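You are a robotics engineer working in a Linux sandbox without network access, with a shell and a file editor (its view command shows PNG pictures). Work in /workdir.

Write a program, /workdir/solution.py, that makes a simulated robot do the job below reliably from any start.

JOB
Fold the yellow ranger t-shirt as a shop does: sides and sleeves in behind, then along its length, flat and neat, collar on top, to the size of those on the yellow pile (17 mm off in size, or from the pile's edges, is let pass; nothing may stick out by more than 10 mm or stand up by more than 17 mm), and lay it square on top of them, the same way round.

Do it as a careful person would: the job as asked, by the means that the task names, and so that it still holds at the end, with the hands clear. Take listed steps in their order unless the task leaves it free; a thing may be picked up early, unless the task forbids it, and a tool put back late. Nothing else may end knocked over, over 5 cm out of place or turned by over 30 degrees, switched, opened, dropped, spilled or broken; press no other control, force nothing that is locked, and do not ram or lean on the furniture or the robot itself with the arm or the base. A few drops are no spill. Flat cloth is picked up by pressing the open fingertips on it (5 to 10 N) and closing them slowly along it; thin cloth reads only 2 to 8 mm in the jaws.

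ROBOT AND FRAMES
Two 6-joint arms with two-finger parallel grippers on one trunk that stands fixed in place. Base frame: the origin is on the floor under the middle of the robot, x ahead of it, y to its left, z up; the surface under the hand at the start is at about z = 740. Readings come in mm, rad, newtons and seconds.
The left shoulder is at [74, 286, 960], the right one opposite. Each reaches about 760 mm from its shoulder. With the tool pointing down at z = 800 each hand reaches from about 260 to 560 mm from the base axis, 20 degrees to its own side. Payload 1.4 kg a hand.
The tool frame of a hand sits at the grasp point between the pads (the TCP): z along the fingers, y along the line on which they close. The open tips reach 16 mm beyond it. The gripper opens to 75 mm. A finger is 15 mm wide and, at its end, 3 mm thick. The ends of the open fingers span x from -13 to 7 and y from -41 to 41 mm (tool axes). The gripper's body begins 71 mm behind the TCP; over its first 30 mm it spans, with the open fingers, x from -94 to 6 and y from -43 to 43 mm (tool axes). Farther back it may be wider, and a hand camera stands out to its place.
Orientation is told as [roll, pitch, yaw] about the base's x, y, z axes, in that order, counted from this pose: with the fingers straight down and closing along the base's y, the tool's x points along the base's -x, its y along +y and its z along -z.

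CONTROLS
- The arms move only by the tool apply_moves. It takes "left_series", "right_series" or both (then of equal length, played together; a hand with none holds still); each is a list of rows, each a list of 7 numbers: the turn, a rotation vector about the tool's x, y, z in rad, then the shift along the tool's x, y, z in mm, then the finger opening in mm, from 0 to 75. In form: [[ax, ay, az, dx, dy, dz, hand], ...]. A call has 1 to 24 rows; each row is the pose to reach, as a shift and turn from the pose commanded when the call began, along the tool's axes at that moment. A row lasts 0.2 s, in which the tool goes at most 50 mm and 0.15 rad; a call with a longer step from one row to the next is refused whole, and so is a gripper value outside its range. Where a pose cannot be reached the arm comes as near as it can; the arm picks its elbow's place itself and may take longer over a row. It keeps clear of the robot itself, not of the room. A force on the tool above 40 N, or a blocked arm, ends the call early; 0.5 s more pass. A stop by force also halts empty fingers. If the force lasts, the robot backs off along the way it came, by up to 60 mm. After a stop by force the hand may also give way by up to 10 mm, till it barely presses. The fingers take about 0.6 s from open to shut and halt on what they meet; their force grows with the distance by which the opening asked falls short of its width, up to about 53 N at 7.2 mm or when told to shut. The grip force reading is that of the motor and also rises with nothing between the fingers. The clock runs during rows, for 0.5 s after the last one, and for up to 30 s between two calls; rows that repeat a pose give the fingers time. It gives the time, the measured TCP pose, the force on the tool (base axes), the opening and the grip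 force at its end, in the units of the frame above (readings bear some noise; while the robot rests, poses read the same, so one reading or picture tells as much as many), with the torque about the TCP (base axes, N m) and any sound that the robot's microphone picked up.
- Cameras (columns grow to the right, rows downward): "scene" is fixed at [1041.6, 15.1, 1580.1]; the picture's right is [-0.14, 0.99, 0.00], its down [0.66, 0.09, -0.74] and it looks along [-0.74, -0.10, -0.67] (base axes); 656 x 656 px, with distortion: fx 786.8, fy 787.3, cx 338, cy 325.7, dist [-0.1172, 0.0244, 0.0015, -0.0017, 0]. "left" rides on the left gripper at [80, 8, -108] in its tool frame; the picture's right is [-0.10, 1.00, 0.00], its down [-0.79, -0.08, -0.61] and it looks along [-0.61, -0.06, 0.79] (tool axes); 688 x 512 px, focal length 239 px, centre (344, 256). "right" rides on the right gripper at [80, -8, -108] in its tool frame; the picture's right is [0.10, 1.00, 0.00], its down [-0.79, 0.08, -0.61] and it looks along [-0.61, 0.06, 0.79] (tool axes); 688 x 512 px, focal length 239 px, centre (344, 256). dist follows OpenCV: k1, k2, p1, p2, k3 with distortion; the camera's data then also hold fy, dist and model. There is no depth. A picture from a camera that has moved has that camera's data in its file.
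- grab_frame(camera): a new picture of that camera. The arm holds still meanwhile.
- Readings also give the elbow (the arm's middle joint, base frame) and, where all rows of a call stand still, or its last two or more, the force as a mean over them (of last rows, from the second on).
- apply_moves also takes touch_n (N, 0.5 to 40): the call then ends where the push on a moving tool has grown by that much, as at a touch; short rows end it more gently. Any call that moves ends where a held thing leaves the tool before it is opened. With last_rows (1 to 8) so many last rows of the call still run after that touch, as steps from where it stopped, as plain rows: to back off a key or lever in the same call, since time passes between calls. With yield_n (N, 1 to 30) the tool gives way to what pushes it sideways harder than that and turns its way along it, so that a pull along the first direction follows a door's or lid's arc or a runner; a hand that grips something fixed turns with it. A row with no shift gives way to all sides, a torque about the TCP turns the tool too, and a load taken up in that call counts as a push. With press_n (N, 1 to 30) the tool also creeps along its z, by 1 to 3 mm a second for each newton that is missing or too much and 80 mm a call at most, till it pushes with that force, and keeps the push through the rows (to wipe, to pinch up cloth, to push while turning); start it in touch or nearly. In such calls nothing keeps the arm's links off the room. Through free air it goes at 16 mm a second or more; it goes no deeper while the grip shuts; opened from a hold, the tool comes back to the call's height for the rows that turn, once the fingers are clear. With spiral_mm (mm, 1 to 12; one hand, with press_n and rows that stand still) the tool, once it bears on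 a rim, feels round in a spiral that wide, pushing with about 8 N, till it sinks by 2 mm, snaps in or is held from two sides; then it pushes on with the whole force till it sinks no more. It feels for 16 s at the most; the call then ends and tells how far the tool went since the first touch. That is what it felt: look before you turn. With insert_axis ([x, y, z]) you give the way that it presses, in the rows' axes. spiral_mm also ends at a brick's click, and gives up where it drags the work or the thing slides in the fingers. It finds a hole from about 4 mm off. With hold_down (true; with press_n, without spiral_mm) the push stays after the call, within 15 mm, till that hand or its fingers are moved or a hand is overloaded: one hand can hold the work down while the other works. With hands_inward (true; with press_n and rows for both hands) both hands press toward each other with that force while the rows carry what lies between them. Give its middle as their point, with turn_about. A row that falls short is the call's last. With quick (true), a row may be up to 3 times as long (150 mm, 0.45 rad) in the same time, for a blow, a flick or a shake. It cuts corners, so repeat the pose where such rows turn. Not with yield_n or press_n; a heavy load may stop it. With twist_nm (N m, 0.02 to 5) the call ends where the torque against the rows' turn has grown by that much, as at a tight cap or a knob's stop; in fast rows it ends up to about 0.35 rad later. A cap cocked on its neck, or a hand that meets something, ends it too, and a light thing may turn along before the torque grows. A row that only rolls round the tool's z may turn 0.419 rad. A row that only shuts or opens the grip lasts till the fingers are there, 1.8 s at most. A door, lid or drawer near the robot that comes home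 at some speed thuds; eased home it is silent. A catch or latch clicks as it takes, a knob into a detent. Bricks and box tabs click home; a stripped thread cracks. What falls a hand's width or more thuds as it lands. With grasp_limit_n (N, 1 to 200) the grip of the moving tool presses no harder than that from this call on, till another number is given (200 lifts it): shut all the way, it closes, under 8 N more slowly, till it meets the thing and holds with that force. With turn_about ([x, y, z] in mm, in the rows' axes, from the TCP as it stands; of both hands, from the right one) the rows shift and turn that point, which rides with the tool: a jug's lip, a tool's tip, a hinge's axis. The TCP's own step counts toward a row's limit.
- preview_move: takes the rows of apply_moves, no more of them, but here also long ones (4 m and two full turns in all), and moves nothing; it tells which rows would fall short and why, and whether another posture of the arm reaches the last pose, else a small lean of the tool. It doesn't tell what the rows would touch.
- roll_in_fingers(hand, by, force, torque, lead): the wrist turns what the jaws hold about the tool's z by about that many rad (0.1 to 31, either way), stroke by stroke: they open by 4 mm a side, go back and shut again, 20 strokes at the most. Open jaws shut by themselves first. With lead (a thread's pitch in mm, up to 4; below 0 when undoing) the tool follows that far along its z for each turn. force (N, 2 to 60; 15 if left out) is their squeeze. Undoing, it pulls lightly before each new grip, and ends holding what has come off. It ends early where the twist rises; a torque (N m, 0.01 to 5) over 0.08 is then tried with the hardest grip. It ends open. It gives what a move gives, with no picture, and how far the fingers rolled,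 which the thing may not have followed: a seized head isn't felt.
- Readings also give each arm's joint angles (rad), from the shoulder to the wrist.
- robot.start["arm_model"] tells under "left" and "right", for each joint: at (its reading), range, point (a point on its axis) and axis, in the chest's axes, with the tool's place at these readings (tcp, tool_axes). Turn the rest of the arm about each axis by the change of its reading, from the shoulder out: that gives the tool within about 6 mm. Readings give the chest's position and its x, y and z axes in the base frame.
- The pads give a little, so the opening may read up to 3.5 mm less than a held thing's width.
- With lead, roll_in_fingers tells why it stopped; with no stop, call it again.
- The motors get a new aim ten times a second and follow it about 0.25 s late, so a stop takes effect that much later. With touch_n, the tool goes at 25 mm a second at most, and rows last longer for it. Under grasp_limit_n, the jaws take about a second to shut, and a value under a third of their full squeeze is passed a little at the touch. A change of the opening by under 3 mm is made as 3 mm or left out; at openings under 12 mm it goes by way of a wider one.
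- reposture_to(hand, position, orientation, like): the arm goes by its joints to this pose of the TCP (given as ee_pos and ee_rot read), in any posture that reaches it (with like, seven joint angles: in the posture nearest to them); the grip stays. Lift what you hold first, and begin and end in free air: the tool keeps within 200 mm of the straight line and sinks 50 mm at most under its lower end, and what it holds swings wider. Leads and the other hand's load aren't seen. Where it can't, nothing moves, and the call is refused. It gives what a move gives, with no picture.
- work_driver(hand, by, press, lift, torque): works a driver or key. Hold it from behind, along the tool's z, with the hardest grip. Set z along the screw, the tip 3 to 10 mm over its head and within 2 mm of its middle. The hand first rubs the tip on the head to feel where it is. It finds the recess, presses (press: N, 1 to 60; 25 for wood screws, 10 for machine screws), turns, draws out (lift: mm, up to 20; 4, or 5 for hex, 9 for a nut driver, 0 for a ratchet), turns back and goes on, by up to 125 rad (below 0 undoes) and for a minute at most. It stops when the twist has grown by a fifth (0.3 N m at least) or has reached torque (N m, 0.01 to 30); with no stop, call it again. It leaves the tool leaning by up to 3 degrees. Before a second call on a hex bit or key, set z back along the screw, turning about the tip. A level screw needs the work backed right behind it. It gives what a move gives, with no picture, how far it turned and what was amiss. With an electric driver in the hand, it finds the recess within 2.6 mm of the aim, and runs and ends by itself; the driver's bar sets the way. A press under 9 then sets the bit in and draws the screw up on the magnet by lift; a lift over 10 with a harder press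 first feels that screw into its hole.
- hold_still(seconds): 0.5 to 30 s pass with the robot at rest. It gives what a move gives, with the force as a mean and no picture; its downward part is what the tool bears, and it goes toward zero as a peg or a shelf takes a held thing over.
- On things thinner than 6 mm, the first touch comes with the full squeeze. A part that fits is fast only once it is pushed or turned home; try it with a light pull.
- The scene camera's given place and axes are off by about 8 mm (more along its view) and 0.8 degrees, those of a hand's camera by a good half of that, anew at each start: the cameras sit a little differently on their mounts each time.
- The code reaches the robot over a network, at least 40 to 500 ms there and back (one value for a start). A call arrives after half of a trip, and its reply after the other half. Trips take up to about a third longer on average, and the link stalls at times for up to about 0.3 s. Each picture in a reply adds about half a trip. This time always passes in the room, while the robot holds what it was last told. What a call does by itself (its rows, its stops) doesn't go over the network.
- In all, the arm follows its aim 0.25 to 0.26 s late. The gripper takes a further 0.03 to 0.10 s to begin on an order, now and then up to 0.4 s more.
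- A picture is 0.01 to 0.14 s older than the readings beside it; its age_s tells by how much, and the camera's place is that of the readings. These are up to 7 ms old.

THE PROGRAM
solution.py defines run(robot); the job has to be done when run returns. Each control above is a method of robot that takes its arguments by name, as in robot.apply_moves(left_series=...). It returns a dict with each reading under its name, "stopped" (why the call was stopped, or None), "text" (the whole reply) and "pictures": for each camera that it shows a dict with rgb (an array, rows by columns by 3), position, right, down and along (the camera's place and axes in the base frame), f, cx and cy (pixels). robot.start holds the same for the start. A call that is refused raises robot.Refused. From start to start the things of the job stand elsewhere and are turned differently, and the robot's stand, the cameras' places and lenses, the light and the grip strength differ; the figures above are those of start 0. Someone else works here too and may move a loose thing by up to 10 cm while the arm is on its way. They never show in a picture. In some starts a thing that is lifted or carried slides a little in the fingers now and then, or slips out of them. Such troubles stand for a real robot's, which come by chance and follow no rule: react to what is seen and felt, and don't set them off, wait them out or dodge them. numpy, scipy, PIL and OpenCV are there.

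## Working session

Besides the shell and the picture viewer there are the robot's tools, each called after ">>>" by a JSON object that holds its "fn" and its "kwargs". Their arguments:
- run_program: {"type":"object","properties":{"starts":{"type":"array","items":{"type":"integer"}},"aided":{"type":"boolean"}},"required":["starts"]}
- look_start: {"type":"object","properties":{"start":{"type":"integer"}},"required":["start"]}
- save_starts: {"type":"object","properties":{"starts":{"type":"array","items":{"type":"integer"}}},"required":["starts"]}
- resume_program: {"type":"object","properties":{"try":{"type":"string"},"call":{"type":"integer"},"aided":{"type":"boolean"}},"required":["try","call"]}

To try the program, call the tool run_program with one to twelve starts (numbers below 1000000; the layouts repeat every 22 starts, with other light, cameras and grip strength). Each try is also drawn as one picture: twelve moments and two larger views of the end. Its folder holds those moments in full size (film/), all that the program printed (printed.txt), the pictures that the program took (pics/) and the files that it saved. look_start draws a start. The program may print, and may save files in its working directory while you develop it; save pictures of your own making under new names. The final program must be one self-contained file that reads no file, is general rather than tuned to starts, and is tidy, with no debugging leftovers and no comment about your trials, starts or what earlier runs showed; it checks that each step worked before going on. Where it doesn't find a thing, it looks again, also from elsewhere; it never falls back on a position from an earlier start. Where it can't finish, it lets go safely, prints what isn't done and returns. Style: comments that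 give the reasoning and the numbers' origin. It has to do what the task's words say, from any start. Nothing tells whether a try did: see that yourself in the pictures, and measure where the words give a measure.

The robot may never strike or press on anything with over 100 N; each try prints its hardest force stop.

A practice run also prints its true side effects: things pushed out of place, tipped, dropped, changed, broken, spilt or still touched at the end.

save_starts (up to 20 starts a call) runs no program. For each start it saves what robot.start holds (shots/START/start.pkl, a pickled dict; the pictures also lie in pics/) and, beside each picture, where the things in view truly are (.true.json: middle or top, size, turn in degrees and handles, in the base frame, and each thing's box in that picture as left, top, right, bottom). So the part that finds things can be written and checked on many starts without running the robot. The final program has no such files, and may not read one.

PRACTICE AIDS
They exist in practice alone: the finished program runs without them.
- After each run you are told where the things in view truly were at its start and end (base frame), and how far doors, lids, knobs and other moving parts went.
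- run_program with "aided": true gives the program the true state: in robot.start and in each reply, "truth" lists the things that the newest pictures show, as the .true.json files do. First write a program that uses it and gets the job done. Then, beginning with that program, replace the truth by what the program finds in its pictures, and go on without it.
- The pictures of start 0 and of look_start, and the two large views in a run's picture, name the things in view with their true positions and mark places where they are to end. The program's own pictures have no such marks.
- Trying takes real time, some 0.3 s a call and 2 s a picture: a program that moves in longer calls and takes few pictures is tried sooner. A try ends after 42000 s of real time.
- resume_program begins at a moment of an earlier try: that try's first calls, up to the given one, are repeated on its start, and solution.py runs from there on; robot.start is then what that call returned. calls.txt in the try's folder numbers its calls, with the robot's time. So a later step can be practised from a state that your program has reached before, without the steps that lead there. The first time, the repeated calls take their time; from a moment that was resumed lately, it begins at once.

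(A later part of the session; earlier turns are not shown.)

View /workdir/dev/m.png

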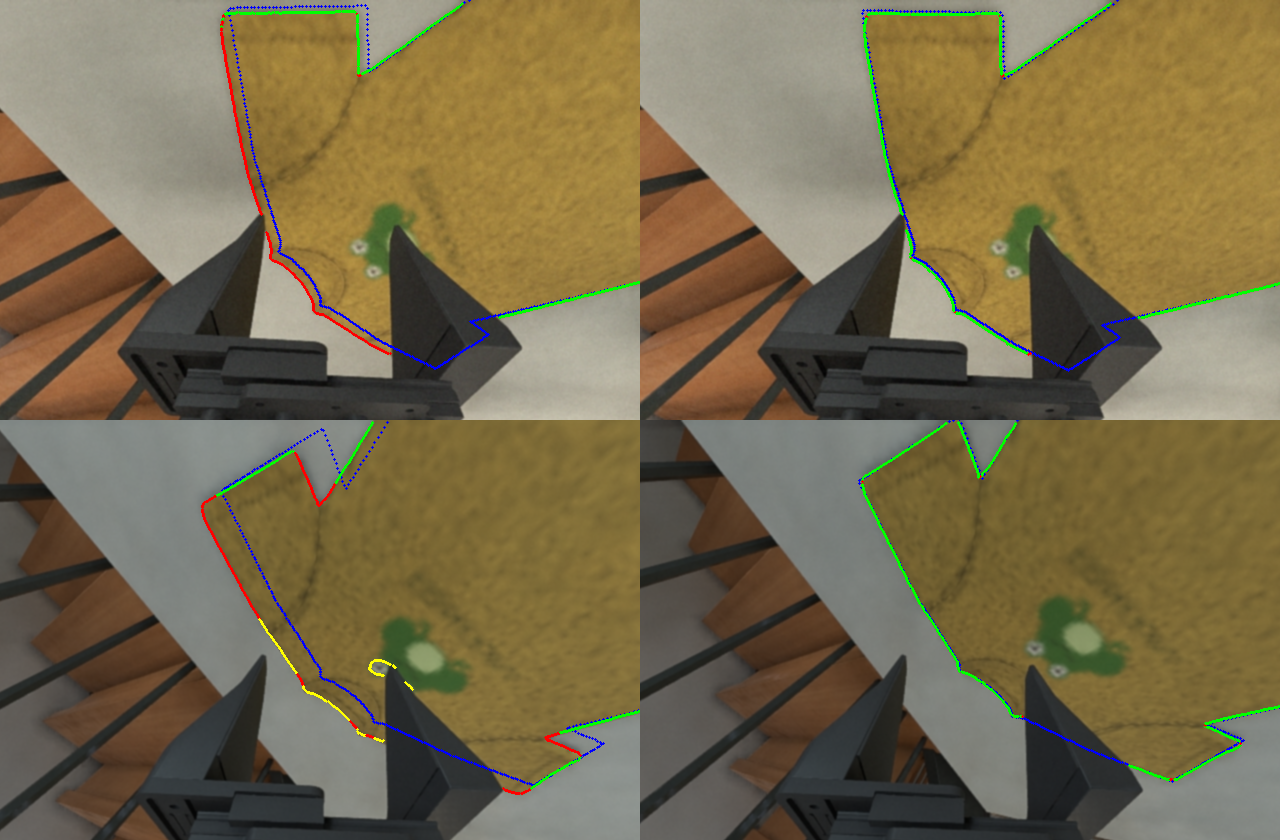

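```bash
cd /workdir && wc -l src/*.py && cat src/d_job.py
```

```text
   175 src/a_geom.py
   268 src/b_vision.py
   287 src/c_rig.py
   291 src/c_rig_043.py
   264 src/c_rig_047.py
   664 src/d_job.py
   387 src/d_job_024.py
   412 src/d_job_026.py
   458 src/d_job_027.py
   452 src/d_job_028.py
   452 src/d_job_032.py
   458 src/d_job_035.py
   446 src/d_job_037.py
   447 src/d_job_038.py
   459 src/d_job_040.py
   474 src/d_job_041.py
   466 src/d_job_043.py
   585 src/d_job_044.py
   592 src/d_job_045.py
   611 src/d_job_046.py
   616 src/d_job_047.py
   635 src/d_job_048.py
    97 src/dev.py
  1329 src/final_048.py
     9 src/head.py
    96 src/hybrid.py
    43 src/lab.py
    16 src/look_test.py
    14 src/prev_test.py
   458 src/push_test.py
   454 src/stiff_test.py
 12415 total
# ----------------------------------------------------------------------- job

def jaws(hand, frame, place, z, opening=0, share=1):
    """The station that holds a packet's side, with its lower fingertip at a place in the frame.

    The hand leans 55 degrees, which leaves the cloth almost level, and points 55 degrees
    inward, which keeps its camera clear of the packet and of the trunk."""
    k = np.r_[frame.at(*place), z, frame.angle, unit(frame.angle - hand.side * rad(55)) * rad(55) * share]
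    k[:3] -= hand.side * pose_of(k)[1][:, 1] * opening / 2
    return k


class Job:
    def __init__(self, robot):
        self.rig = Rig(robot)
        self.views = [View(hand, robot.start['pictures'][hand.name]) for hand in self.rig.hands]
        self.pile = self.home = None
        self.pile_top = PILE_TOP

    # ---- finding things

    def find_shirt(self):
        """Find the spread shirt, and calibrate both hands on it."""
        rig = self.rig
        guess = SPREAD.search(self.views[:2], TABLE)[0].at(220, 0)
        for spot in (np.clip(guess, (380, -200), (540, 200)), (450, 0), (450, 200), (450, -200)):
            for hand in rig.hands:
                hand.recalibrate(NO_ERROR)
            views = [rig.look(hand, np.array(spot, float), rad(-75 * hand.side)) for hand in rig.hands]
            shirt, score = SPREAD.search(views, TABLE)
            D.say('search', shirt, score)  #dev
            if score < 0.5:
                continue
            shirt = calibrate(views, shirt)
            # Views from several sides and heights tell the joints' offsets apart.
            for hand in rig.hands[::-1]:
                for a, b, yaw, distance in ((200, 0, 45, 440), (60, 120, 10, 270), (320, 150, -60, 270)):
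                    views.append(rig.look(hand, shirt.at(a, b * hand.side), rad(yaw * hand.side), distance))
            shirt = calibrate(views, shirt)
            outlines = [view.outline(TABLE)[:2] for view in views]
            seen = SPREAD.fit(shirt, *map(np.vstack, zip(*outlines)), reach=())[1]
            # A view that disagrees means that the shirt was moved meanwhile.
            agree = min(SPREAD.agreement(shirt, *outline) for outline in outlines)
            D.say('shirt', shirt, 'seen', seen, 'agree', agree)  #dev
            if seen > 0.85 and agree > 0.6:
                self.shirt, self.views = shirt, self.views[:2] + views
                self.taken = shirt.world((SHIRT - [220, 0]) * 1.1 + [220, 0])
                return
        raise Failed('the spread shirt was not found')

    def find_pile(self, expected=None):
        """Find the pile and the way its collars point, if need be near the frame expected for its middle."""
        z, ignore = self.pile_top - 12, [self.taken]
        spot = (expected or ON_PILE.search(self.views, z, ignore)[0]).origin
        for spot, yaw in ((spot, 0), (spot, -50), ((400, -450), 50), ((400, -650), 0)):
            view = self.rig.look(self.rig.right, np.array(spot, float), rad(yaw), 380, z)
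            rough, score = ON_PILE.search([view], z, ignore)
            if score > 0.5 and norm(rough.origin - spot) > 40:
                view = self.rig.look(self.rig.right, rough.origin, rad(yaw), 380, z)
                rough, score = ON_PILE.search([view], z, ignore)
            printed = view.print_middle(rough.origin, self.pile_top)
            D.say('pile search', rough, score, printed)  #dev
            if score < 0.6 or printed is None:
                continue
            points, normals, _ = view.outline(z)
            near = (abs(rough.local(points)) < 140).all(1) & ((normals * (points - rough.origin)).sum(1) > 50)
            try:
                pile = Oblong(points[near], normals[near], rough.angle)
                # The print lies off the middle, away from the collar.
                pile = Oblong(points[near], normals[near], expected.angle if expected else bearing(pile.middle.origin - printed))
            except Failed:
                continue
            D.say('pile', pile, pile.local(printed).round())  #dev
            if (abs([pile.length, pile.width] - FOLDED) < 32).all():
                self.pile, self.printed = pile, printed
                return
        raise Failed('no neat pile is to be seen')

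    def find_things(self):
        self.find_shirt()
        self.find_pile()

    def shirt_edge(self, view, z, xy, reach):
        """Points and normals of the cloth's edge round a place, without those of the pile."""
        points, normals, _ = view.outline(z)
        off_pile = np.ones(len(points), bool)
        for height in (TABLE, (TABLE + PILE_TOP) / 2, PILE_TOP):
            q = self.pile.local(view.on_plane(view.edge, height)) - [FOLDED[0] / 2, 0]
            off_pile &= (abs(q) > FOLDED / 2 + 15).any(1)
        keep = off_pile & (norm(points - xy) < reach)
        return points[keep], normals[keep]

    def measure(self, name, expected, length, z, looks):
        """The outline of the strip or the packet, which must have about that length and the pile's width.

        Each group of looks, (hand, yaw), is judged together; the next is for looking again."""
        xy = expected.at(length / 2, 0)
        for group in looks:
            edges = [self.shirt_edge(self.rig.look(hand, xy, yaw, z=z), z, xy, length / 2 + 120) for hand, yaw in group]
            try:
                found = Oblong(*map(np.vstack, zip(*edges)), expected.angle)
                each = [Oblong(*edge, expected.angle).middle.origin for edge in edges]
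                if len(edges) > 1: D.say('each', [Oblong(*e, expected.angle) for e in edges])  #dev
            except Failed:
                continue
            D.say(name, found, [(round(found.side_at(a, 1)), round(found.side_at(a, -1))) for a in (40, length / 2, length - 50)])  #dev
            # The cloth's thickness alone sets two views about 10 mm apart.
            agreed = norm(each[0] - each[-1]) < 20 or group is looks[-1]
            if agreed and abs(found.length - length) < 45 and abs(found.width - FOLDED[1]) < 45:
                return found
            xy = found.middle.origin
        raise Failed('the folded shirt has not come out in shape')

    def measure_strip(self):
        yaw = (self.shirt.angle - rad(30)) % np.pi - rad(60)
        return self.measure('strip', self.shirt, 430, TABLE + 5, [[(self.rig.right, yaw)], [(self.rig.left, -yaw)]])

    def measure_packet(self):
        # A thick packet looks skewed from one side, so both hands look.
        looks = [[(hand, -hand.side * rad(yaw)) for hand in self.rig.hands] for yaw in (30, -20)]
        return self.measure('packet', self.shirt, 215, TABLE + 10, looks)

    # ---- folding

    def fold_line(self, side):
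        """The least awkward grips on one side's fold line: their strain, side, and a station for each hand."""
        rig, shirt = self.rig, self.shirt
        total, grips = 0, {}
        # Each hand grips as near its end of the line, as square to it and as upright as it can.
        # The shoulder's end counts more: cloth beyond that hand droops and rounds the corner off.
        ends = (((40, 50, 60, 70), 100), ((398, 388, 378, 365, 350, 335), 35))
        for hand, (places, mm_per_rad) in zip((rig.right, rig.left)[::side], ends):
            options = []
            for a, twist, lean in product(places, rad([0, 15, 30]), rad(np.arange(-24, 41, 4))):
                yaw = shirt.angle + side * twist
                k = np.r_[shirt.at(a, side * FOLD_LINE), TABLE, yaw, lean * unit(yaw)]
                beyond = -min(0, hand.slack(k), hand.clearance(moved(k, z=-25)))
                options.append((abs(a - places[0]) / mm_per_rad + twist + 2 * lean**2 + 20 * beyond, k))
            strain, grips[hand] = min(options, key=lambda option: option[0])
            total += strain
        return total, side, grips

    def pinch_up(self, hand, k, opening, anchor=np.zeros(2), least=2.4):
        """Pinch, and try again wider and harder while the jaws read less than the layers wanted."""
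        for more in range(4):
            self.rig.pinch({hand: k}, opening + 3 * more, anchor, press=7 + more)
            if hand.gap >= least:
                return
            self.rig.play({hand: [(hand.key, opening)] * 2})
        raise Failed('the fingers got no hold of the cloth')

    def approach_shirt(self):
        """Choose the first fold line and bring the hem's hand over it, making sure that the shirt still lies there."""
        rig = self.rig
        for _ in range(3):
            _, self.side, grips = min(map(self.fold_line, (1, -1)))
            self.hem_hand, self.collar_hand = hand, _ = grips
            D.say('side', self.side, [(self.shirt.local(k[:2]).round(), np.degrees(k[3:]).round()) for k in grips.values()])  #dev
            k = grips[hand]
            rig.park(self.collar_hand)
            rig.jump(hand, hand.station(k[:2], TABLE + 60, k[3], k[4:]))
            points, normals = self.shirt_edge(rig.view(hand), TABLE, k[:2], 350)
            D.say('THERE', len(points), np.mean(SPREAD.match(self.shirt, points, normals)[0] < 15))  #dev
            if np.sum(SPREAD.match(self.shirt, points, normals)[0] < 15) > 0.5 * len(points):
                return grips
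            self.find_things()
        raise Failed('the shirt does not stay where it was seen')

    def lay_face_down(self, grips, inward, aside):
        """Lift the shirt by its fold line till it hangs, and lay it out from the free sleeve on.

        It is laid across the table, where both hands reach all of it."""
        rig, shirt, side = self.rig, self.shirt, self.side
        a_hem, a_collar = (shirt.local(k[:2])[0] for k in grips.values())
        half, middle = (a_collar - a_hem) / 2, sum(grips.values())[:2] / 2
        pile_edge = max(self.pile.at(a, FOLDED[1] / 2)[1] for a in (0, FOLDED[0]))
        self.work_y = max(0, pile_edge + 272)
        angle = rad(80) * side
        laid = Frame(np.array([490, self.work_y + 5]) - 215 * unit(angle), angle)
        back = side * laid.v
        # The jaws hold 23 mm of cloth, which fall outward when they open.
        end = laid.at(a_hem + half, 0) - back * (FOLD_LINE - 23)
        hang = end + 370 * back
        # Once it is low enough to do so, the collar's hand leans as it did at the pinch: that holds the shoulder out.
        outward = grips[self.collar_hand][4:] @ shirt.u

        def both(steps):
            ways = {hand: [] for hand in grips}
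            for xy, share, height in steps:
                yaw = shirt.angle + share * (angle - shirt.angle)
                if 0 < share < 1:
                    # The hem hangs down beside its hand, and must not brush the trunk's beam.
                    xy = np.maximum(xy, [BEAM_EDGE[0] + 45 + (half + a_hem) * np.cos(yaw), -np.inf])
                leans = ((grips[self.hem_hand][4:] + aside) * (1 - share),
                         outward * np.clip((350 - height) / 150, 0, 1) * unit(yaw))
                for hand, end_a, lean in zip(grips, (-half - 3 * share, half + 3 * share), leans):
                    ways[hand].append(hand.station(xy + end_a * unit(yaw), TABLE + height,
                                                   grips[hand][3] + yaw - shirt.angle, lean))
            return ways

        if not rig.carry(both([(middle + 10 * inward, 0, 50), (middle + 40 * inward, 0.15, 180),
                               ((middle + hang) / 2 + 25 * inward, 0.55, 320), (hang - 45 * back, 0.9, 365), (hang, 1, 365)]),
                         speed=170, dwell=2):
            rig.drop_pinches()
            raise Slipped('the shirt slipped out of the fingers')
        D.say('held', *[hand.gap for hand in grips]); D.shot(rig, 'hangS', 'scene')  #dev
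        rig.go(both([(hang + (end + 15 * back - hang) * s, 1, 10 + 310 * (1 - s)) for s in (0.1, 0.25, 0.5, 0.75, 1)]
                    + [(end, 1, 3)]))
        rig.release(rig.hands, -back, sweep=12)
        self.shirt = laid

    def measure_turned(self):
        """Measure the shirt on its face; gives how far the outline of its open half is out of shape at most."""
        rig, side = self.rig, self.side
        xy = self.shirt.at(215, 140 * side)
        for hand in rig.right, rig.left:
            points, normals = self.shirt_edge(rig.look(hand, xy, self.shirt.angle - side * np.pi / 2, z=TABLE + 2), TABLE + 2, xy, 400)
            D.name('S')  #dev
            open_half = side * self.shirt.local(points)[:, 1] > -45
            shirt, seen = SPREAD.fit(self.shirt, points[open_half], normals[open_half])
            q, n = shirt.local(points) * [1, side], shirt.local(normals + shirt.origin) * [1, side]
            crease = q[(abs(q[:, 0] - 205) < 185) & (n[:, 1] < -0.7) & (q[:, 1] < 0)]
            sleeve = q[(abs(q[:, 0] - 340) < 60) & (q[:, 1] < 300)]
            if seen > 0.2 and min(len(crease), len(sleeve)) > 15:
                break
        else:
            raise Failed('the turned shirt is not to be seen')
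        self.shirt = shirt
        # A finger may hide part of the crease, so the points nearest to each end are taken.
        self.crease = np.array([-np.median(crease[np.argsort(abs(crease[:, 0] - a))[:45], 1]) for a in (70, 340)])
        self.sleeve_tip = sleeve[sleeve[:, 1] > sleeve[:, 1].max() - 4].mean(0)
        out_of_shape = cKDTree(q).query(SPREAD.points[SPREAD.points[:, 1] > 30])[0].max()
        D.say('after S', shirt, 'seen', seen, 'first', np.round(self.crease), 'tip', self.sleeve_tip.round(), 'OUT', round(out_of_shape))  #dev
        return out_of_shape

    def turn_over(self):
        """Pick the shirt up along one fold line and lay it down on its face: that side ends behind."""
        rig, grips = self.rig, self.approach_shirt()
        side, hem_hand, collar_hand = self.side, self.hem_hand, self.collar_hand
        # The near hand leans out of the way of the other arm.
        k, aside = grips[hem_hand], side * self.shirt.v * rad(35)
        self.pinch_up(hem_hand, k, 46)
        rig.go({hem_hand: [hem_hand.station(hem_hand.key[:2], TABLE + 15, k[3], k[4:] + aside)]})
        k = grips[collar_hand]
        rig.jump(collar_hand, collar_hand.station(k[:2], TABLE + 60, k[3], k[4:]))
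        self.pinch_up(collar_hand, k, 46)
        self.lay_face_down(grips, -side * self.shirt.v, aside)
< truncated lines 281-437 >
...he rest.
        way = ((70, 95, 3), (15, 53, 8), (0, 18, 10))
        rig.go({hand: [station(hand, hem + 384 - a + da, TABLE + z, tilt=tilt, aside=np.clip(astray, -22, 22) * 2 / 3)
                       for da, z, tilt in way] for hand, a in held.items()}, speed=120)
        D.extra(rig, 'down')  #dev
        rig.release(rig.hands, -strip.u, sweep=22, opening=30)
        D.extra(rig, 'free')  #dev
        self.shirt = Frame(strip.at(hem + 220, 0), ahead)

    def smooth_out(self):
        """Stroke the upper half outward from its middle with both hands, which draws its wrinkles out."""
        rig, packet = self.rig, self.measure_packet()
        D.name('H0')  #dev
        strokes, opening, low, end = D.var('SM', 0)  #dev

        def station(hand, a, b, z):
            return hand.station(packet.at(a, hand.side * b), TABLE + z, packet.angle - hand.side * np.pi / 2,
                                -hand.side * packet.v * rad(38))

        rig.bring({hand: station(hand, strokes[0], 60, 70) for hand in rig.hands})
        for a in strokes:
            rig.go({hand: [station(hand, a, 35, 55)] for hand in rig.hands}, opening=opening)
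            rig.go({hand: [station(hand, a, b, z) for b, z in ((35, 18), (43, low), (end, low))] for hand in rig.hands}, speed=80)
            rig.go({hand: [station(hand, a, b, z) for b, z in ((end + 8, 25), (end, 60))] for hand in rig.hands})

    # ---- onto the pile

    def carrying_ease(self, middle):
        """How well both hands reach the packet's sides on a pile with that middle."""
        fold = Frame(middle.at(-107, 0), middle.angle)
        return min(hand.ease([jaws(hand, fold, (HELD_AT, b * hand.side), PILE_TOP + 10, 35) for b in (58, 120)]
                             + [jaws(hand, fold, (80, 55 * hand.side), PILE_TOP + 90)]) for hand in self.rig.hands)

    def choose_dock(self, home, left_limit):
        """The place for the pile's middle that both hands reach after the shortest and straightest push."""
        if self.carrying_ease(home) > 0.08:
            return home
        arcs = [(length + 1200 * slip**2 + 200 * swing**2, length, slip, swing) for length, slip, swing in product(
            range(40, 400, 20), rad(np.arange(-20, 21, 5)), rad(np.arange(-48, 49, 8))) if abs(swing) < length / 220]
        for _, length, slip, swing in sorted(arcs):
            dock = Frame(home.origin + length * perp(unit(home.angle + swing / 2 + slip)), home.angle + swing)
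            if dock.origin[0] >= min(home.origin[0], 345) and dock.origin[1] < left_limit and self.carrying_ease(dock) > 0.14:
                return dock
        raise Failed('the pile cannot be brought within reach of both hands')

    def push_pile(self, end):
        """Push the pile's middle sideways toward a frame, with both open fingers low on its side, and find it again."""
        rig, hand, start = self.rig, self.rig.right, self.pile.middle
        swing = wrap(end.angle - start.angle)
        along, across = Frame(start.origin, start.angle + swing / 2).local(end.origin)
        face = -np.sign(across)
        # The fingers straddle the line on which the table's friction acts; it has a lever of some 80 mm against turning.
        a = np.clip((80**2 * swing + face * FOLDED[1] / 2 * along) / across - 8, -50, 35)

        def beside(way, share, gap=0, z=0):
            now, over = between(start, end, share), 0
            for _ in range(3):
                k = np.r_[now.at(a, face * (FOLDED[1] / 2 - 2 + gap + over)), TABLE + 3 + face + z,
                          now.angle + face * way[0], -face * now.v * way[1]]
                if face < 0:
                    k = hand.within_reach(k)
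                # A hand that has to lean over a far pile meets its top edge first.
                over = 55 * max(0, face * k[4:] @ now.v)
            # A leaning hand is raised till the lowest corner of its fingertips clears the table.
            return moved(k, z=25 * abs(k[4:] @ now.u) + 9 * way[1])

        def reached(way):
            return list(takewhile(lambda share: hand.ease([beside(way, share)]) > -0.02, np.linspace(0, 1, 9)))

        # The fingers' straight edges face the pile as far as the wrist can turn. Their other
        # edges sweep out to the hand's body, so with those the hand leans well back.
        way = (np.pi / 2, 0)
        if face > 0 and max(reached(way), default=0) < min(1, 45 / abs(across)):
            way = (-np.pi / 2, rad(40))
        shares = reached(way)
        if len(shares) < 2:
            raise Failed("the pile's side is out of reach")
        D.say('PUSH', start, end, 'a', round(a), 'way', np.degrees(way), 'to', shares[-1], 'lean', np.degrees(beside(way, 0, 28)[4:]).round())  #dev
        rig.jump(hand, hand.within_reach(beside(way, 0, 28, 100)))
        rig.go({hand: [beside(way, 0, 28, 10)]}, opening=75, speed=100)
        rig.go({hand: [beside(way, 0, 28), beside(way, 0, 5)]}, speed=60)
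        # The joints' friction leaves the tips up to a centimetre off in height, and the lowest shirt is only 21 mm thick.
        rise = 0.6 * np.clip((hand.key - hand.where())[2], -8, 8)
        rig.go({hand: [beside(way, share, 0, rise) for share in shares[1:]]}, speed=80)
        rig.go({hand: [beside(way, shares[-1], 30, 8), hand.within_reach(beside(way, shares[-1], 35, 110))]})
        self.pile.middle = between(start, end, shares[-1])
        self.find_pile(self.pile.middle)
        D.piles('pushed')  #dev

    def bring_pile_near(self):
        """Where both hands cannot reach over the pile, push it nearer for the time being."""
        self.packet = self.measure_packet()
        D.name('H')  #dev
        if VARS.get('STOP') == 'H': raise Failed('stop')  #dev
        self.taken = self.packet.world(np.array([(-20, 120), (240, 120), (240, -120), (-20, -120)]))
        self.find_pile(self.pile.middle)
        self.home = self.pile.middle
        # The right hand needs some 90 mm between the two to get low beside the packet.
        dock = self.choose_dock(self.home, self.packet.middle.origin[1] - FOLDED[1] - 96)
        D.say('DOCK', self.home, dock)  #dev
        if dock is not self.home:
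            self.push_pile(dock)

    def let_go_sides(self, held, frame, z):
        """The upper finger opens while the lower one stays, then that one is drawn out from under the edge."""
        off = {hand: hand.key - jaws(hand, frame, place, z) for hand, place in held.items()}
        self.rig.play({hand: [(off[hand] + jaws(hand, frame, place, z, width - 8), width) for width in (22, 38, 38)]
                       for hand, place in held.items()})
        self.rig.go({hand: [hand.within_reach(off[hand] + jaws(hand, frame, place + [0, back * hand.side], z + rise, 30))
                            for back, rise in ((20, 0), (50, 3), (60, 10), (65, 60))] for hand, place in held.items()}, speed=120)

    def grip_side(self, hand):
        """Pinch both halves of one side of the packet; gives the place that is held."""
        rig, packet = self.rig, self.packet
        out = hand.side * packet.v
        edge = packet.at(HELD_AT, packet.side_at(HELD_AT, hand.side))
        # One fingertip lands on the packet, the other on the table, about a centimetre lower.
        for depth, step in ((42, 9), (46, 5), (44, 13), (50, 7)):
            opening = depth + 13
            attitude = hand.station(edge - (depth + 15) * out, TABLE + 20, packet.angle,
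                                    -out * np.arctan2(step, opening), level=True)[3:]
            rig.jump(hand, np.r_[edge, TABLE + 70, attitude])
            edge = edge + (rig.view(hand).edge_beyond(edge, out, TABLE + 3) or 0) * out
            rig.pinch({hand: np.r_[edge - (depth - opening / 2) * out, TABLE + 4, attitude]}, opening, -out, step=step)
            place = packet.local(edge - (depth - 4) * out)
            rig.go({hand: [hand.within_reach(jaws(hand, packet, place, TABLE + z, share=share))
                           for z, share in ((25, 0.5), (40, 0.9))]}, speed=100)
            # This gives the arm a fresh aim, free of what the push has added to it.
            rig.jump(hand, hand.key)
            rig.go({hand: [hand.within_reach(jaws(hand, packet, place, TABLE + 12))]}, speed=100)
            D.say('SIDE', hand.name[0], hand.gap)  #dev
            # The upper half alone reads under 5 mm in the jaws.
            if hand.gap > 4.9:
                return place
            self.let_go_sides({hand: place}, packet, TABLE + 12)
        raise Failed('the fingers got no hold of the folded shirt')

    def lay_on_pile(self):
        """Hang the packet from its sides near the collar, and lay it down on the pile from the fold on.

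        It must not be dragged there: the pile's top shirt would go along."""
        rig, packet = self.rig, self.packet
        rig.park(rig.left)
        # Each hand aims 6 mm wide, which keeps the packet taut between the soft arms.
        held = {hand: self.grip_side(hand) + [0, 6 * hand.side] for hand in (rig.right, rig.left)}
        # The print gives the place of the pile's top shirt best. The left hand, reaching
        # far across, sags back by some 5 mm, which the turn makes up for.
        middle = Frame(self.printed - PRINT_AT * self.pile.u, self.pile.angle - rad(4.5))
        self.goal = goal = Frame(middle.at(-1 - packet.length / 2, -sum(held.values())[1] / 2), middle.angle)

        def both(steps):
            return {hand: [hand.within_reach(jaws(hand, between(packet, goal, share), place - [behind, 0], z))
                           for share, behind, z in steps] for hand, place in held.items()}

        high = PILE_TOP + HELD_AT + 30
        if not rig.carry(both([(0, 0, TABLE + 30), (0, 30, TABLE + 110), (0, 80, high), (0.33, 90, high), (0.67, 100, high),
                               (1, HELD_AT - 45, high)]), speed=130, dwell=3):
            self.let_go_sides(held, packet, TABLE + 12)
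            self.packet = self.measure_packet()
            raise Slipped('the folded shirt slipped out of the fingers')
        D.shot(rig, 'hang', 'scene'); D.say('held', rig.left.gap, rig.right.gap)  #dev
        # The hanging fold touches down just inside the pile's edge, and the rest rolls out from there.
        # The lower fingers end half the packet's thickness above the pile.
        rest = PILE_TOP + 10
        rig.go(both([(1, (HELD_AT - 10) * s, rest + 8 + (HELD_AT - 15) * s) for s in (0.88, 0.7, 0.5, 0.25, 0.1)]), speed=100)
        miss = {hand: np.clip((hand.key - hand.where())[:3], -8, 8) for hand in held}
        rig.go({hand: [moved(k, 0.7 * miss[hand][:2], 0.5 * miss[hand][2])]
                for hand, (k,) in both([(1, 0, rest)]).items()}, speed=60)
        D.say('AT', *[(goal.local(h.where()[:2]) - held[h]).round() for h in rig.hands], *[round(h.where()[2] - PILE_TOP) for h in rig.hands])  #dev
        # A finger that has met the pile early is eased off it.
        rig.go({hand: [moved(hand.key, z=max(0, (hand.where() - hand.key)[2] - 6))] for hand in held})
        self.let_go_sides(held, goal, rest)
        self.pile_top += 21

    def pat_flat(self):
        """Press the air out of the folds with the open fingertips, and see that the pile is still neat."""
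        rig, hand = self.rig, self.rig.right
        D.placed(self, 'one')  #dev
        spots = [(a, -55) for a in (166, 118, 70, 22)] + [(a, 55) for a in (22, 70, 118, 166)]
        stations = [moved(hand.station(self.goal.at(a, b), PILE_TOP + 62, self.goal.angle, level=True), z=-62) for a, b in spots]
        rig.jump(hand, moved(stations[0], z=60))
        rig.go({hand: [moved(k, z=z) for k in stations for z in (50, 20, -2, 20, 50)]}, opening=50, speed=120)
        D.placed(self, 'pat')  #dev
        below = self.printed
        self.find_pile(self.pile.middle)
        # A shirt that lies square and the same way round has its print over that of the one below.
        if norm(self.printed - below) > 35:
            raise Failed('the shirt does not lie square on the pile')

    def put_pile_back(self):
        """Push the pile home again, in as many goes as the wrist needs."""
        for _ in range(4):
            if not self.home or self.pile.middle.local(self.home.origin)[1] > -15:
                break
            self.push_pile(self.home)
        D.piles('end')  #dev
        if self.home and norm(self.pile.middle.origin - self.home.origin) > 45:
            raise Failed('the pile is not back in its place')

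    def let_go(self):
        """Set down whatever the hands hold, and open them."""
        rig = self.rig
        shut = [hand for hand in rig.hands if hand.opening == 0]
        if shut:
            over_pile = any(norm(hand.key[:2] - self.pile.middle.origin) < 200 for hand in shut)
            z = (self.pile_top if over_pile else TABLE) + 20
            rig.go({hand: [hand.within_reach(moved(hand.key, z=min(0, z - hand.key[2])))] for hand in shut}, speed=80)
            rig.play({hand: [(hand.key, 40)] * 3 for hand in shut})

    def clear_hands(self):
        low = [hand for hand in self.rig.hands if hand.key[2] < self.pile_top + 60]
        if low:
            self.rig.go({hand: [hand.within_reach(moved(hand.key, z=80))] for hand in low})
        for hand in self.rig.hands:
            self.rig.park(hand)


def insist(step):
    """Do a step, anew if the cloth slips, three times at most."""
    for _ in range(2):
        try:
            return step()
        except Slipped as slip:
            print('Trying again: %s.' % slip)
    return step()


def carry_out(robot, steps):
    """Do the steps in turn; at the first that fails, say what is left undone."""
    for i, (step, _) in enumerate(steps):
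        try:
            if D.skip(step): continue  #dev
            insist(step)
        except (Failed, robot.Refused) as trouble:
            D.say(traceback.format_exc())  #dev
            print('Not done: %s. Reason: %s.' % (', '.join(name for _, name in steps[i:]), trouble))
            return False
    return True


def run(robot):
    D.patch(robot)  #dev
    job = Job(robot)
    job = D.begin(robot, job)  #dev
    done = carry_out(robot, [
        (job.find_things, 'finding the shirt and the pile'),
        (job.turn_over, 'folding the first side in'),
        (job.see_it_flat, 'laying the shirt flat on its face'),
        (job.fold_second_side, 'folding the second side in'),
        (job.swing_round, 'turning the shirt round'),
        (job.fold_in_half, 'folding it along its length'),
        (job.smooth_out, 'smoothing it'),
        (job.bring_pile_near, 'getting at the pile'),
        (job.lay_on_pile, 'laying the shirt on the pile'),
        (job.pat_flat, 'leaving it flat and square')])
    if not done:
        carry_out(robot, [(job.let_go, 'letting go'), (job.clear_hands, 'clearing the hands')])
    done &= carry_out(robot, [(job.put_pile_back, 'putting the pile back')])
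    done &= carry_out(robot, [(job.clear_hands, 'clearing the hands')])
    if done:
        print('The shirt lies folded on the pile.')
```

```bash
cd /workdir && cat src/head.py && cat src/c_rig.py
```

```text
"""Fold a spread t-shirt as a shop does and lay it on the pile of its kind.

1. Both hand cameras find the shirt, whose known outline also calibrates the soft arms.
2. The shirt is lifted by one fold line and laid on its face: the first side is in.
3. The other side and its sleeve are folded over the back.
4. The strip is slid round, and the shoulders are laid over onto the hem: collar on top.
5. The packet is carried to the pile, laid down from its fold on, and patted flat.
A pile that only one hand reaches is pushed nearer for step 5, and back afterwards.
"""
# -------------------------------------------------------------------- motion

class Hand:
    """One arm: its latest readings, its errors, and the station it was last sent to."""

    def __init__(self, name, start):
        self.name, self.side, self.error = name, SIDE[name], NO_ERROR
        self.read(start)
        p, R = self.reading
        place, axes = camera_pose(start['pictures'][name])
        self.mount = (R.T @ (place - p), R.T @ axes)
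        self.key, self.opening = station_of(p, R), 75.0

    def read(self, reply):
        self.reading = (np.array(reply[self.name + '_ee_pos'], float),
                        Rotation.from_euler('xyz', reply[self.name + '_ee_rot']).as_matrix() @ STRAIGHT_DOWN)
        self.gap = reply[self.name + '_finger_gap']

    def true_pose(self, p, R):
        return displaced(p, R, *posture(self.name, p, R)[2:], self.error)

    def command(self, k):
        """The pose to ask for, so that the hand truly gets to the station."""
        p, R = pose_of(k)
        return displaced(p, R, *posture(self.name, p, R)[2:], -self.error)

    def recalibrate(self, error):
        asked = self.command(self.key)
        self.error = error
        self.key = station_of(*self.true_pose(*asked), self.key[3])

    def where(self):
        return station_of(*self.true_pose(*self.reading), self.key[3])

    def joints(self, k):
        """The joint readings at a station, as the robot counts them."""
        q = posture(self.name, *self.command(k))[1]
        return [-self.side * q[0], q[1], 0.0, q[2], q[3], np.pi / 2 + self.side * q[4], -self.side * q[5]]

    def slack(self, k):
        """How far a station is inside the arm's limits, about in rad; negative if outside."""
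        stretch, q, _, _ = posture(self.name, *self.command(k))
        return min((502 - stretch) / 200, q[1] + 1.4, 2.95 - q[2], 1.48 - abs(q[3]), 1.98 - abs(q[5]))

    def clearance(self, k):
        """How far the camera and the wrist stay from the beam that carries the arms, on slack's scale."""
        p, R = self.command(k)
        return min(norm(np.maximum((p + R @ point)[[0, 2]] - BEAM_EDGE, 0)) - radius
                   for point, radius in ((self.mount[0], 32), (WRIST, 58))) / 200

    def ease(self, stations):
        return min(min(self.slack(k), self.clearance(k)) for k in stations)

    def first_in_reach(self, stations):
        tried = []
        for k in stations:
            tried.append((self.slack(k), k))
            if tried[-1][0] >= 0:
                break
        return max(tried, key=lambda t: t[0])[1]

    def outward(self, xy):
        return unit(bearing(xy - BASE[self.name]))

    def station(self, xy, z, yaw, lean=(0, 0), level=False):
        """The station with the least extra lean, outward or inward, that brings it into reach.

        With level, the hand leans only about its closing line, so that both tips
        stay at one height, as a pinch needs."""
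        out = self.outward(np.array(xy))
        if level:
            out = unit(yaw) * np.sign(unit(yaw) @ out)
        return self.first_in_reach(np.r_[xy, z, yaw, lean + extra * out]
                                   for extra in sorted(np.arange(-0.6, 0.8 if level else 1.1, 0.04), key=abs))

    def within_reach(self, k):
        return self.station(k[:2], k[2], k[3], k[4:])


class Rig:
    """Both arms, moved from station to station."""

    def __init__(self, robot):
        self.robot = robot
        self.left, self.right = self.hands = [Hand(name, robot.start) for name in HANDS]
        self.slips = 0
        self.reply = robot.start  #dev

    def other(self, hand):
        return self.left if hand is self.right else self.right

    def take_in(self, reply):
        for hand in self.hands:
            hand.read(reply)
        self.reply = reply  #dev
        return reply

    def jump(self, hand, k):
        """Go by the joints through free air, or straight if the robot finds no such way."""
        if hand.slack(k) < -0.1:
            D.say('UNREACHABLE', hand.name, k.round(2), hand.slack(k))  #dev
            raise Failed('the %s hand cannot reach its place' % hand.name)
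        p, R = hand.command(k)
        try:
            # The hand's errors hold only for the posture that they were measured in.
            reply = self.take_in(self.robot.reposture_to(
                hand=hand.name, position=p.tolist(), like=[float(q) for q in hand.joints(k)],
                orientation=Rotation.from_matrix(R @ STRAIGHT_DOWN).as_euler('xyz').tolist()))
            hand.key = k.copy()
            if reply['stopped'] and norm((hand.where() - k)[:3]) > 30:
                hand.key = hand.where()
                raise Failed('the %s arm was stopped on its way' % hand.name)
            D.note(self, [hand])  #dev
            if norm(np.array(self.reply[hand.name + '_joint angles']) - hand.joints(k)) > 0.3: D.say('POSTURE', self.reply[hand.name + '_joint angles'], np.round(hand.joints(k), 2))  #dev
        except self.robot.Refused:
            D.say('REFUSED jump', hand.name, k.round(2), hand.slack(k))  #dev
            self.go({hand: [k]})

    def bring(self, stations):
        """Bring both hands to their stations after a look, the looking hand first, as it is in the other's way."""
        for hand in self.right, self.left:
            self.jump(hand, stations[hand])

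    def play(self, rows, stop_at_slip=False, **options):
        """Run rows of (station, opening) for each hand; False if they were cut short."""
        count = len(next(iter(rows.values())))
        for first in range(0, count, 24):
            series = {}
            for hand, path in rows.items():
                p0, R0 = hand.command(hand.key)
                poses = [(*hand.command(k), opening) for k, opening in path[first:first + 24]]
                series[hand.name + '_series'] = [
                    [*turn_vector(R0.T @ R).tolist(), *(R0.T @ (p - p0)).tolist(), float(opening)]
                    for p, R, opening in poses]
                if min(hand.slack(k) for k, _ in path[first:first + 24:2]) < -0.04: D.bad(hand, path)  #dev
            reply = self.take_in(self.robot.apply_moves(**series, **options))
            if 'press_n' in options and not hasattr(D, 'seen'): D.seen = 1; open('reply.txt', 'w').write(reply['text'])  #dev
            row = re.search(r'row (\d+)', reply['stopped'] or '')
            last = min(count, first + (int(row.group(1)) if row else 24)) - 1
            for hand, path in rows.items():
                hand.key, hand.opening = path[last][0].copy(), path[last][1]
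            D.note(self, rows)  #dev
            astray = [hand for hand in rows if reply['stopped'] or (
                hand.name + ' hand out of reach' in reply['text'] and norm((hand.where() - hand.key)[:3]) > 15)]
            for hand in astray:
                hand.key = hand.where()
            if stop_at_slip and not self.holding():
                return False
            # Cloth that only settles in the jaws is also reported as lost, so then the move goes on.
            if reply['stopped'] and ('left the tool' not in reply['stopped'] or options):
                return False
            if reply['stopped'] or (astray and last < count - 1):
                return self.go({hand: [k for k, _ in path[last + (not reply['stopped']):]] for hand, path in rows.items()},
                               opening={hand: path[-1][1] for hand, path in rows.items()},
                               stop_at_slip=stop_at_slip, **options)
        return True

    def go(self, ways, speed=150, opening=None, dwell=0, **options):
        """Move through each hand's list of stations, all hands in step."""
        ways = {hand: np.array([hand.key, *way]) for hand, way in ways.items()}
        need = 1e-3
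        for way in ways.values():
            poses = [pose_of(k) for k in way]
            # A row lasts 0.2 s and may go 50 mm and 0.15 rad; a margin is kept.
            need = np.maximum(need, [max(norm(q - p) / min(0.2 * speed, 40), norm(turn_vector(R.T @ S)) / 0.12)
                                     for (p, R), (q, S) in zip(poses, poses[1:])])
        marks = np.r_[0, np.cumsum(need)]
        times = np.r_[np.linspace(0, marks[-1], int(np.ceil(marks[-1])) + 1)[1:], [marks[-1]] * dwell]
        rows = {}
        for hand, way in ways.items():
            width = hand.opening if opening is None else opening[hand] if isinstance(opening, dict) else opening
            rows[hand] = [(np.array([np.interp(t, marks, x) for x in way.T]), width) for t in times]
        return self.play(rows, **options)

    def holding(self):
        """Whether both hands hold cloth: a single layer reads about 1.6 mm, empty jaws 0."""
        return min(hand.gap for hand in self.hands) > 0.8

    def carry(self, ways, **options):
        """Move cloth with both hands. If one loses it, they go back the way they came, and False is given."""
        ways = {hand: np.array([hand.key, *way]) for hand, way in ways.items()}
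        self.go({hand: way[1:] for hand, way in ways.items()}, stop_at_slip=True, **options)
        if self.holding():
            return True
        self.slips += 1
        D.say('SLIP', *[hand.gap for hand in self.hands])  #dev
        passed = max(1, np.argmin(sum(norm((way - hand.key)[:, :3]) for hand, way in ways.items())))
        self.go({hand: way[:passed][::-1] for hand, way in ways.items()}, speed=120)
        return False

    def drop_pinches(self):
        """Open both hands where they stand, and lift them off the cloth."""
        self.play({hand: [(hand.key, 40)] * 2 for hand in self.hands})
        self.go({hand: [hand.within_reach(moved(hand.key, z=70))] for hand in self.hands})

    def park(self, hand):
        """High up and to its own side, out of the other hand's way and view."""
        k = hand.station((300, 430 * hand.side), 1010, rad(-30 * hand.side))
        if norm((hand.key - k)[:3]) > 40:
            self.jump(hand, k)

    def view(self, hand):
        reply = self.robot.grab_frame(camera=hand.name)
        D.keep(self, hand, reply)  #dev
        return View(hand, reply['pictures'][hand.name])

    def look(self, hand, xy, yaw, distance=440, z=TABLE):
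        """A picture of a place from as nearly straight above as the arm reaches."""
        self.park(self.other(hand))
        # The middle of the part of the picture that the fingers leave free.
        sight = np.array([-np.sin(rad(11)), 0, np.cos(rad(11))])

        def aimed(tilt):
            k = np.r_[0, 0, 0, yaw, tilt * hand.outward(xy) - rad(11) * unit(yaw)]
            p, R = pose_of(k)
            k[:3] = np.r_[xy, z] - distance * R @ sight - R @ hand.mount[0] - p
            return k

        self.jump(hand, hand.first_in_reach(map(aimed, sorted(np.arange(-0.4, 1.0, 0.04), key=abs))))
        if hand.opening < 75:
            self.play({hand: [(hand.key, 75.0)] * 2})
        return self.view(hand)

    def pinch(self, grips, opening, anchor=np.zeros(2), press=7, step=0):
        """Press the open tips on the cloth at the stations, from above, and gather the cloth between them.

        The finger on the side of anchor stays where it is while the other comes to it.
        With a step, that finger stands so many mm higher than the other, on thick cloth.
        Two hands pinch together only as mirror images, as they share the push's axis."""
        self.go({hand: [moved(k, z=30), moved(k, z=12)] for hand, k in grips.items()}, opening=opening)
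        # Most of what the joints' friction leaves over is taken out on the last stretch.
        low = {}
        for hand, k in grips.items():
            miss = np.clip((hand.key - hand.where())[:3], -10, 10)
            low[hand] = moved(k, 0.8 * miss[:2], 3 + 0.5 * miss[2])
        self.go({hand: [k] for hand, k in low.items()})
        # A leaning hand skids along its lean as the soft joints give, so it pushes against that.
        axes = {hand: np.r_[-0.7 * k[4:], -1] for hand, k in low.items()}
        axis = np.mean([hand.command(k)[1].T @ axes[hand] for hand, k in low.items()], 0)
        push = dict(press_n=press, insert_axis=(axis / norm(axis)).tolist())
        self.play({hand: [(k, opening)] * 3 for hand, k in low.items()}, **push)
        # Steps of some mm close slowly; under 12 mm the gripper can only be shut outright.
        widths = [*np.linspace(opening, 13, round((opening - 13) / (5 if step else 7)) + 1)[1:], 0, 0]

        def closing(k, i, width):
            # Over a step, the hand rolls so that both tips stay down as they near each other.
            # The tiny shuffle keeps the tool moving, so that the push is kept up.
            roll = np.arctan2(step, max(width, 16)) - np.arctan2(step, opening)
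            return k + np.r_[anchor * (opening - width) / 2 + 0.7 * (i % 2 == 0) * unit(k[3]), 0, 0, anchor * roll], width

        D.zs = [round(hand.where()[2]) for hand in grips]  #dev
        pressed = self.play({hand: [closing(k, i, width) for i, width in enumerate(widths)] for hand, k in low.items()}, **push)
        D.zs += [round(hand.where()[2]) for hand in grips]  #dev
        if not pressed or max(hand.gap for hand in grips) > 12:
            self.play({hand: [(hand.key, 0)] * 2 for hand in grips})
        # The push has sunk the commanded pose by some 30 mm, the arm being soft.
        self.go({hand: [moved(hand.key, -36 * axis[:2], 36) if pressed else moved(hand.key, z=8)]
                 for hand, axis in axes.items()})
        for hand, axis in axes.items():
            if pressed:
                hand.key[:3] += (hand.key[2] - hand.where()[2] - 4) * axis
            D.say('PINCH', hand.name, 'op', opening, 'gap', hand.gap)  #dev

    def touch_down(self, stations, load, opening, depth=22):
        """Sink past the expected touch, then ease back to load mm beyond it; gives that height."""
        self.go({hand: [moved(k, z=10)] for hand, k in stations.items()}, opening=opening)
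        self.go({hand: [moved(k, z=-depth)] for hand, k in stations.items()}, speed=45)
        heights = {hand: hand.where()[2] - load for hand in stations}
        self.go({hand: [moved(k, z=heights[hand] - k[2])] for hand, k in stations.items()})
        return heights

    def release(self, hands, away, sweep, opening=28):
        """Let pinched cloth go so that its standing ridge falls over toward away.

        The finger on that side opens while the other stays; then that one strokes the ridge over."""
        rows = {}
        for hand in hands:
            side = pose_of(hand.key)[1][:, 1]
            side = side * np.sign(side[:2] @ away)
            side[2] = max(side[2], 0)
            opened = hand.within_reach(moved(hand.key, side[:2] * opening / 2, side[2] * opening / 2))
            rows[hand] = [((hand.key + opened) / 2, opening / 2), (opened, opening)]
        self.play(rows)
        self.go({hand: [hand.station(hand.key[:2] + away * sweep * share, hand.key[2] + rise, hand.key[3], hand.key[4:])
                        for share, rise in ((0.5, 5), (1, 10), (1, 40), (0.5, 80))] for hand in hands}, speed=130)
```

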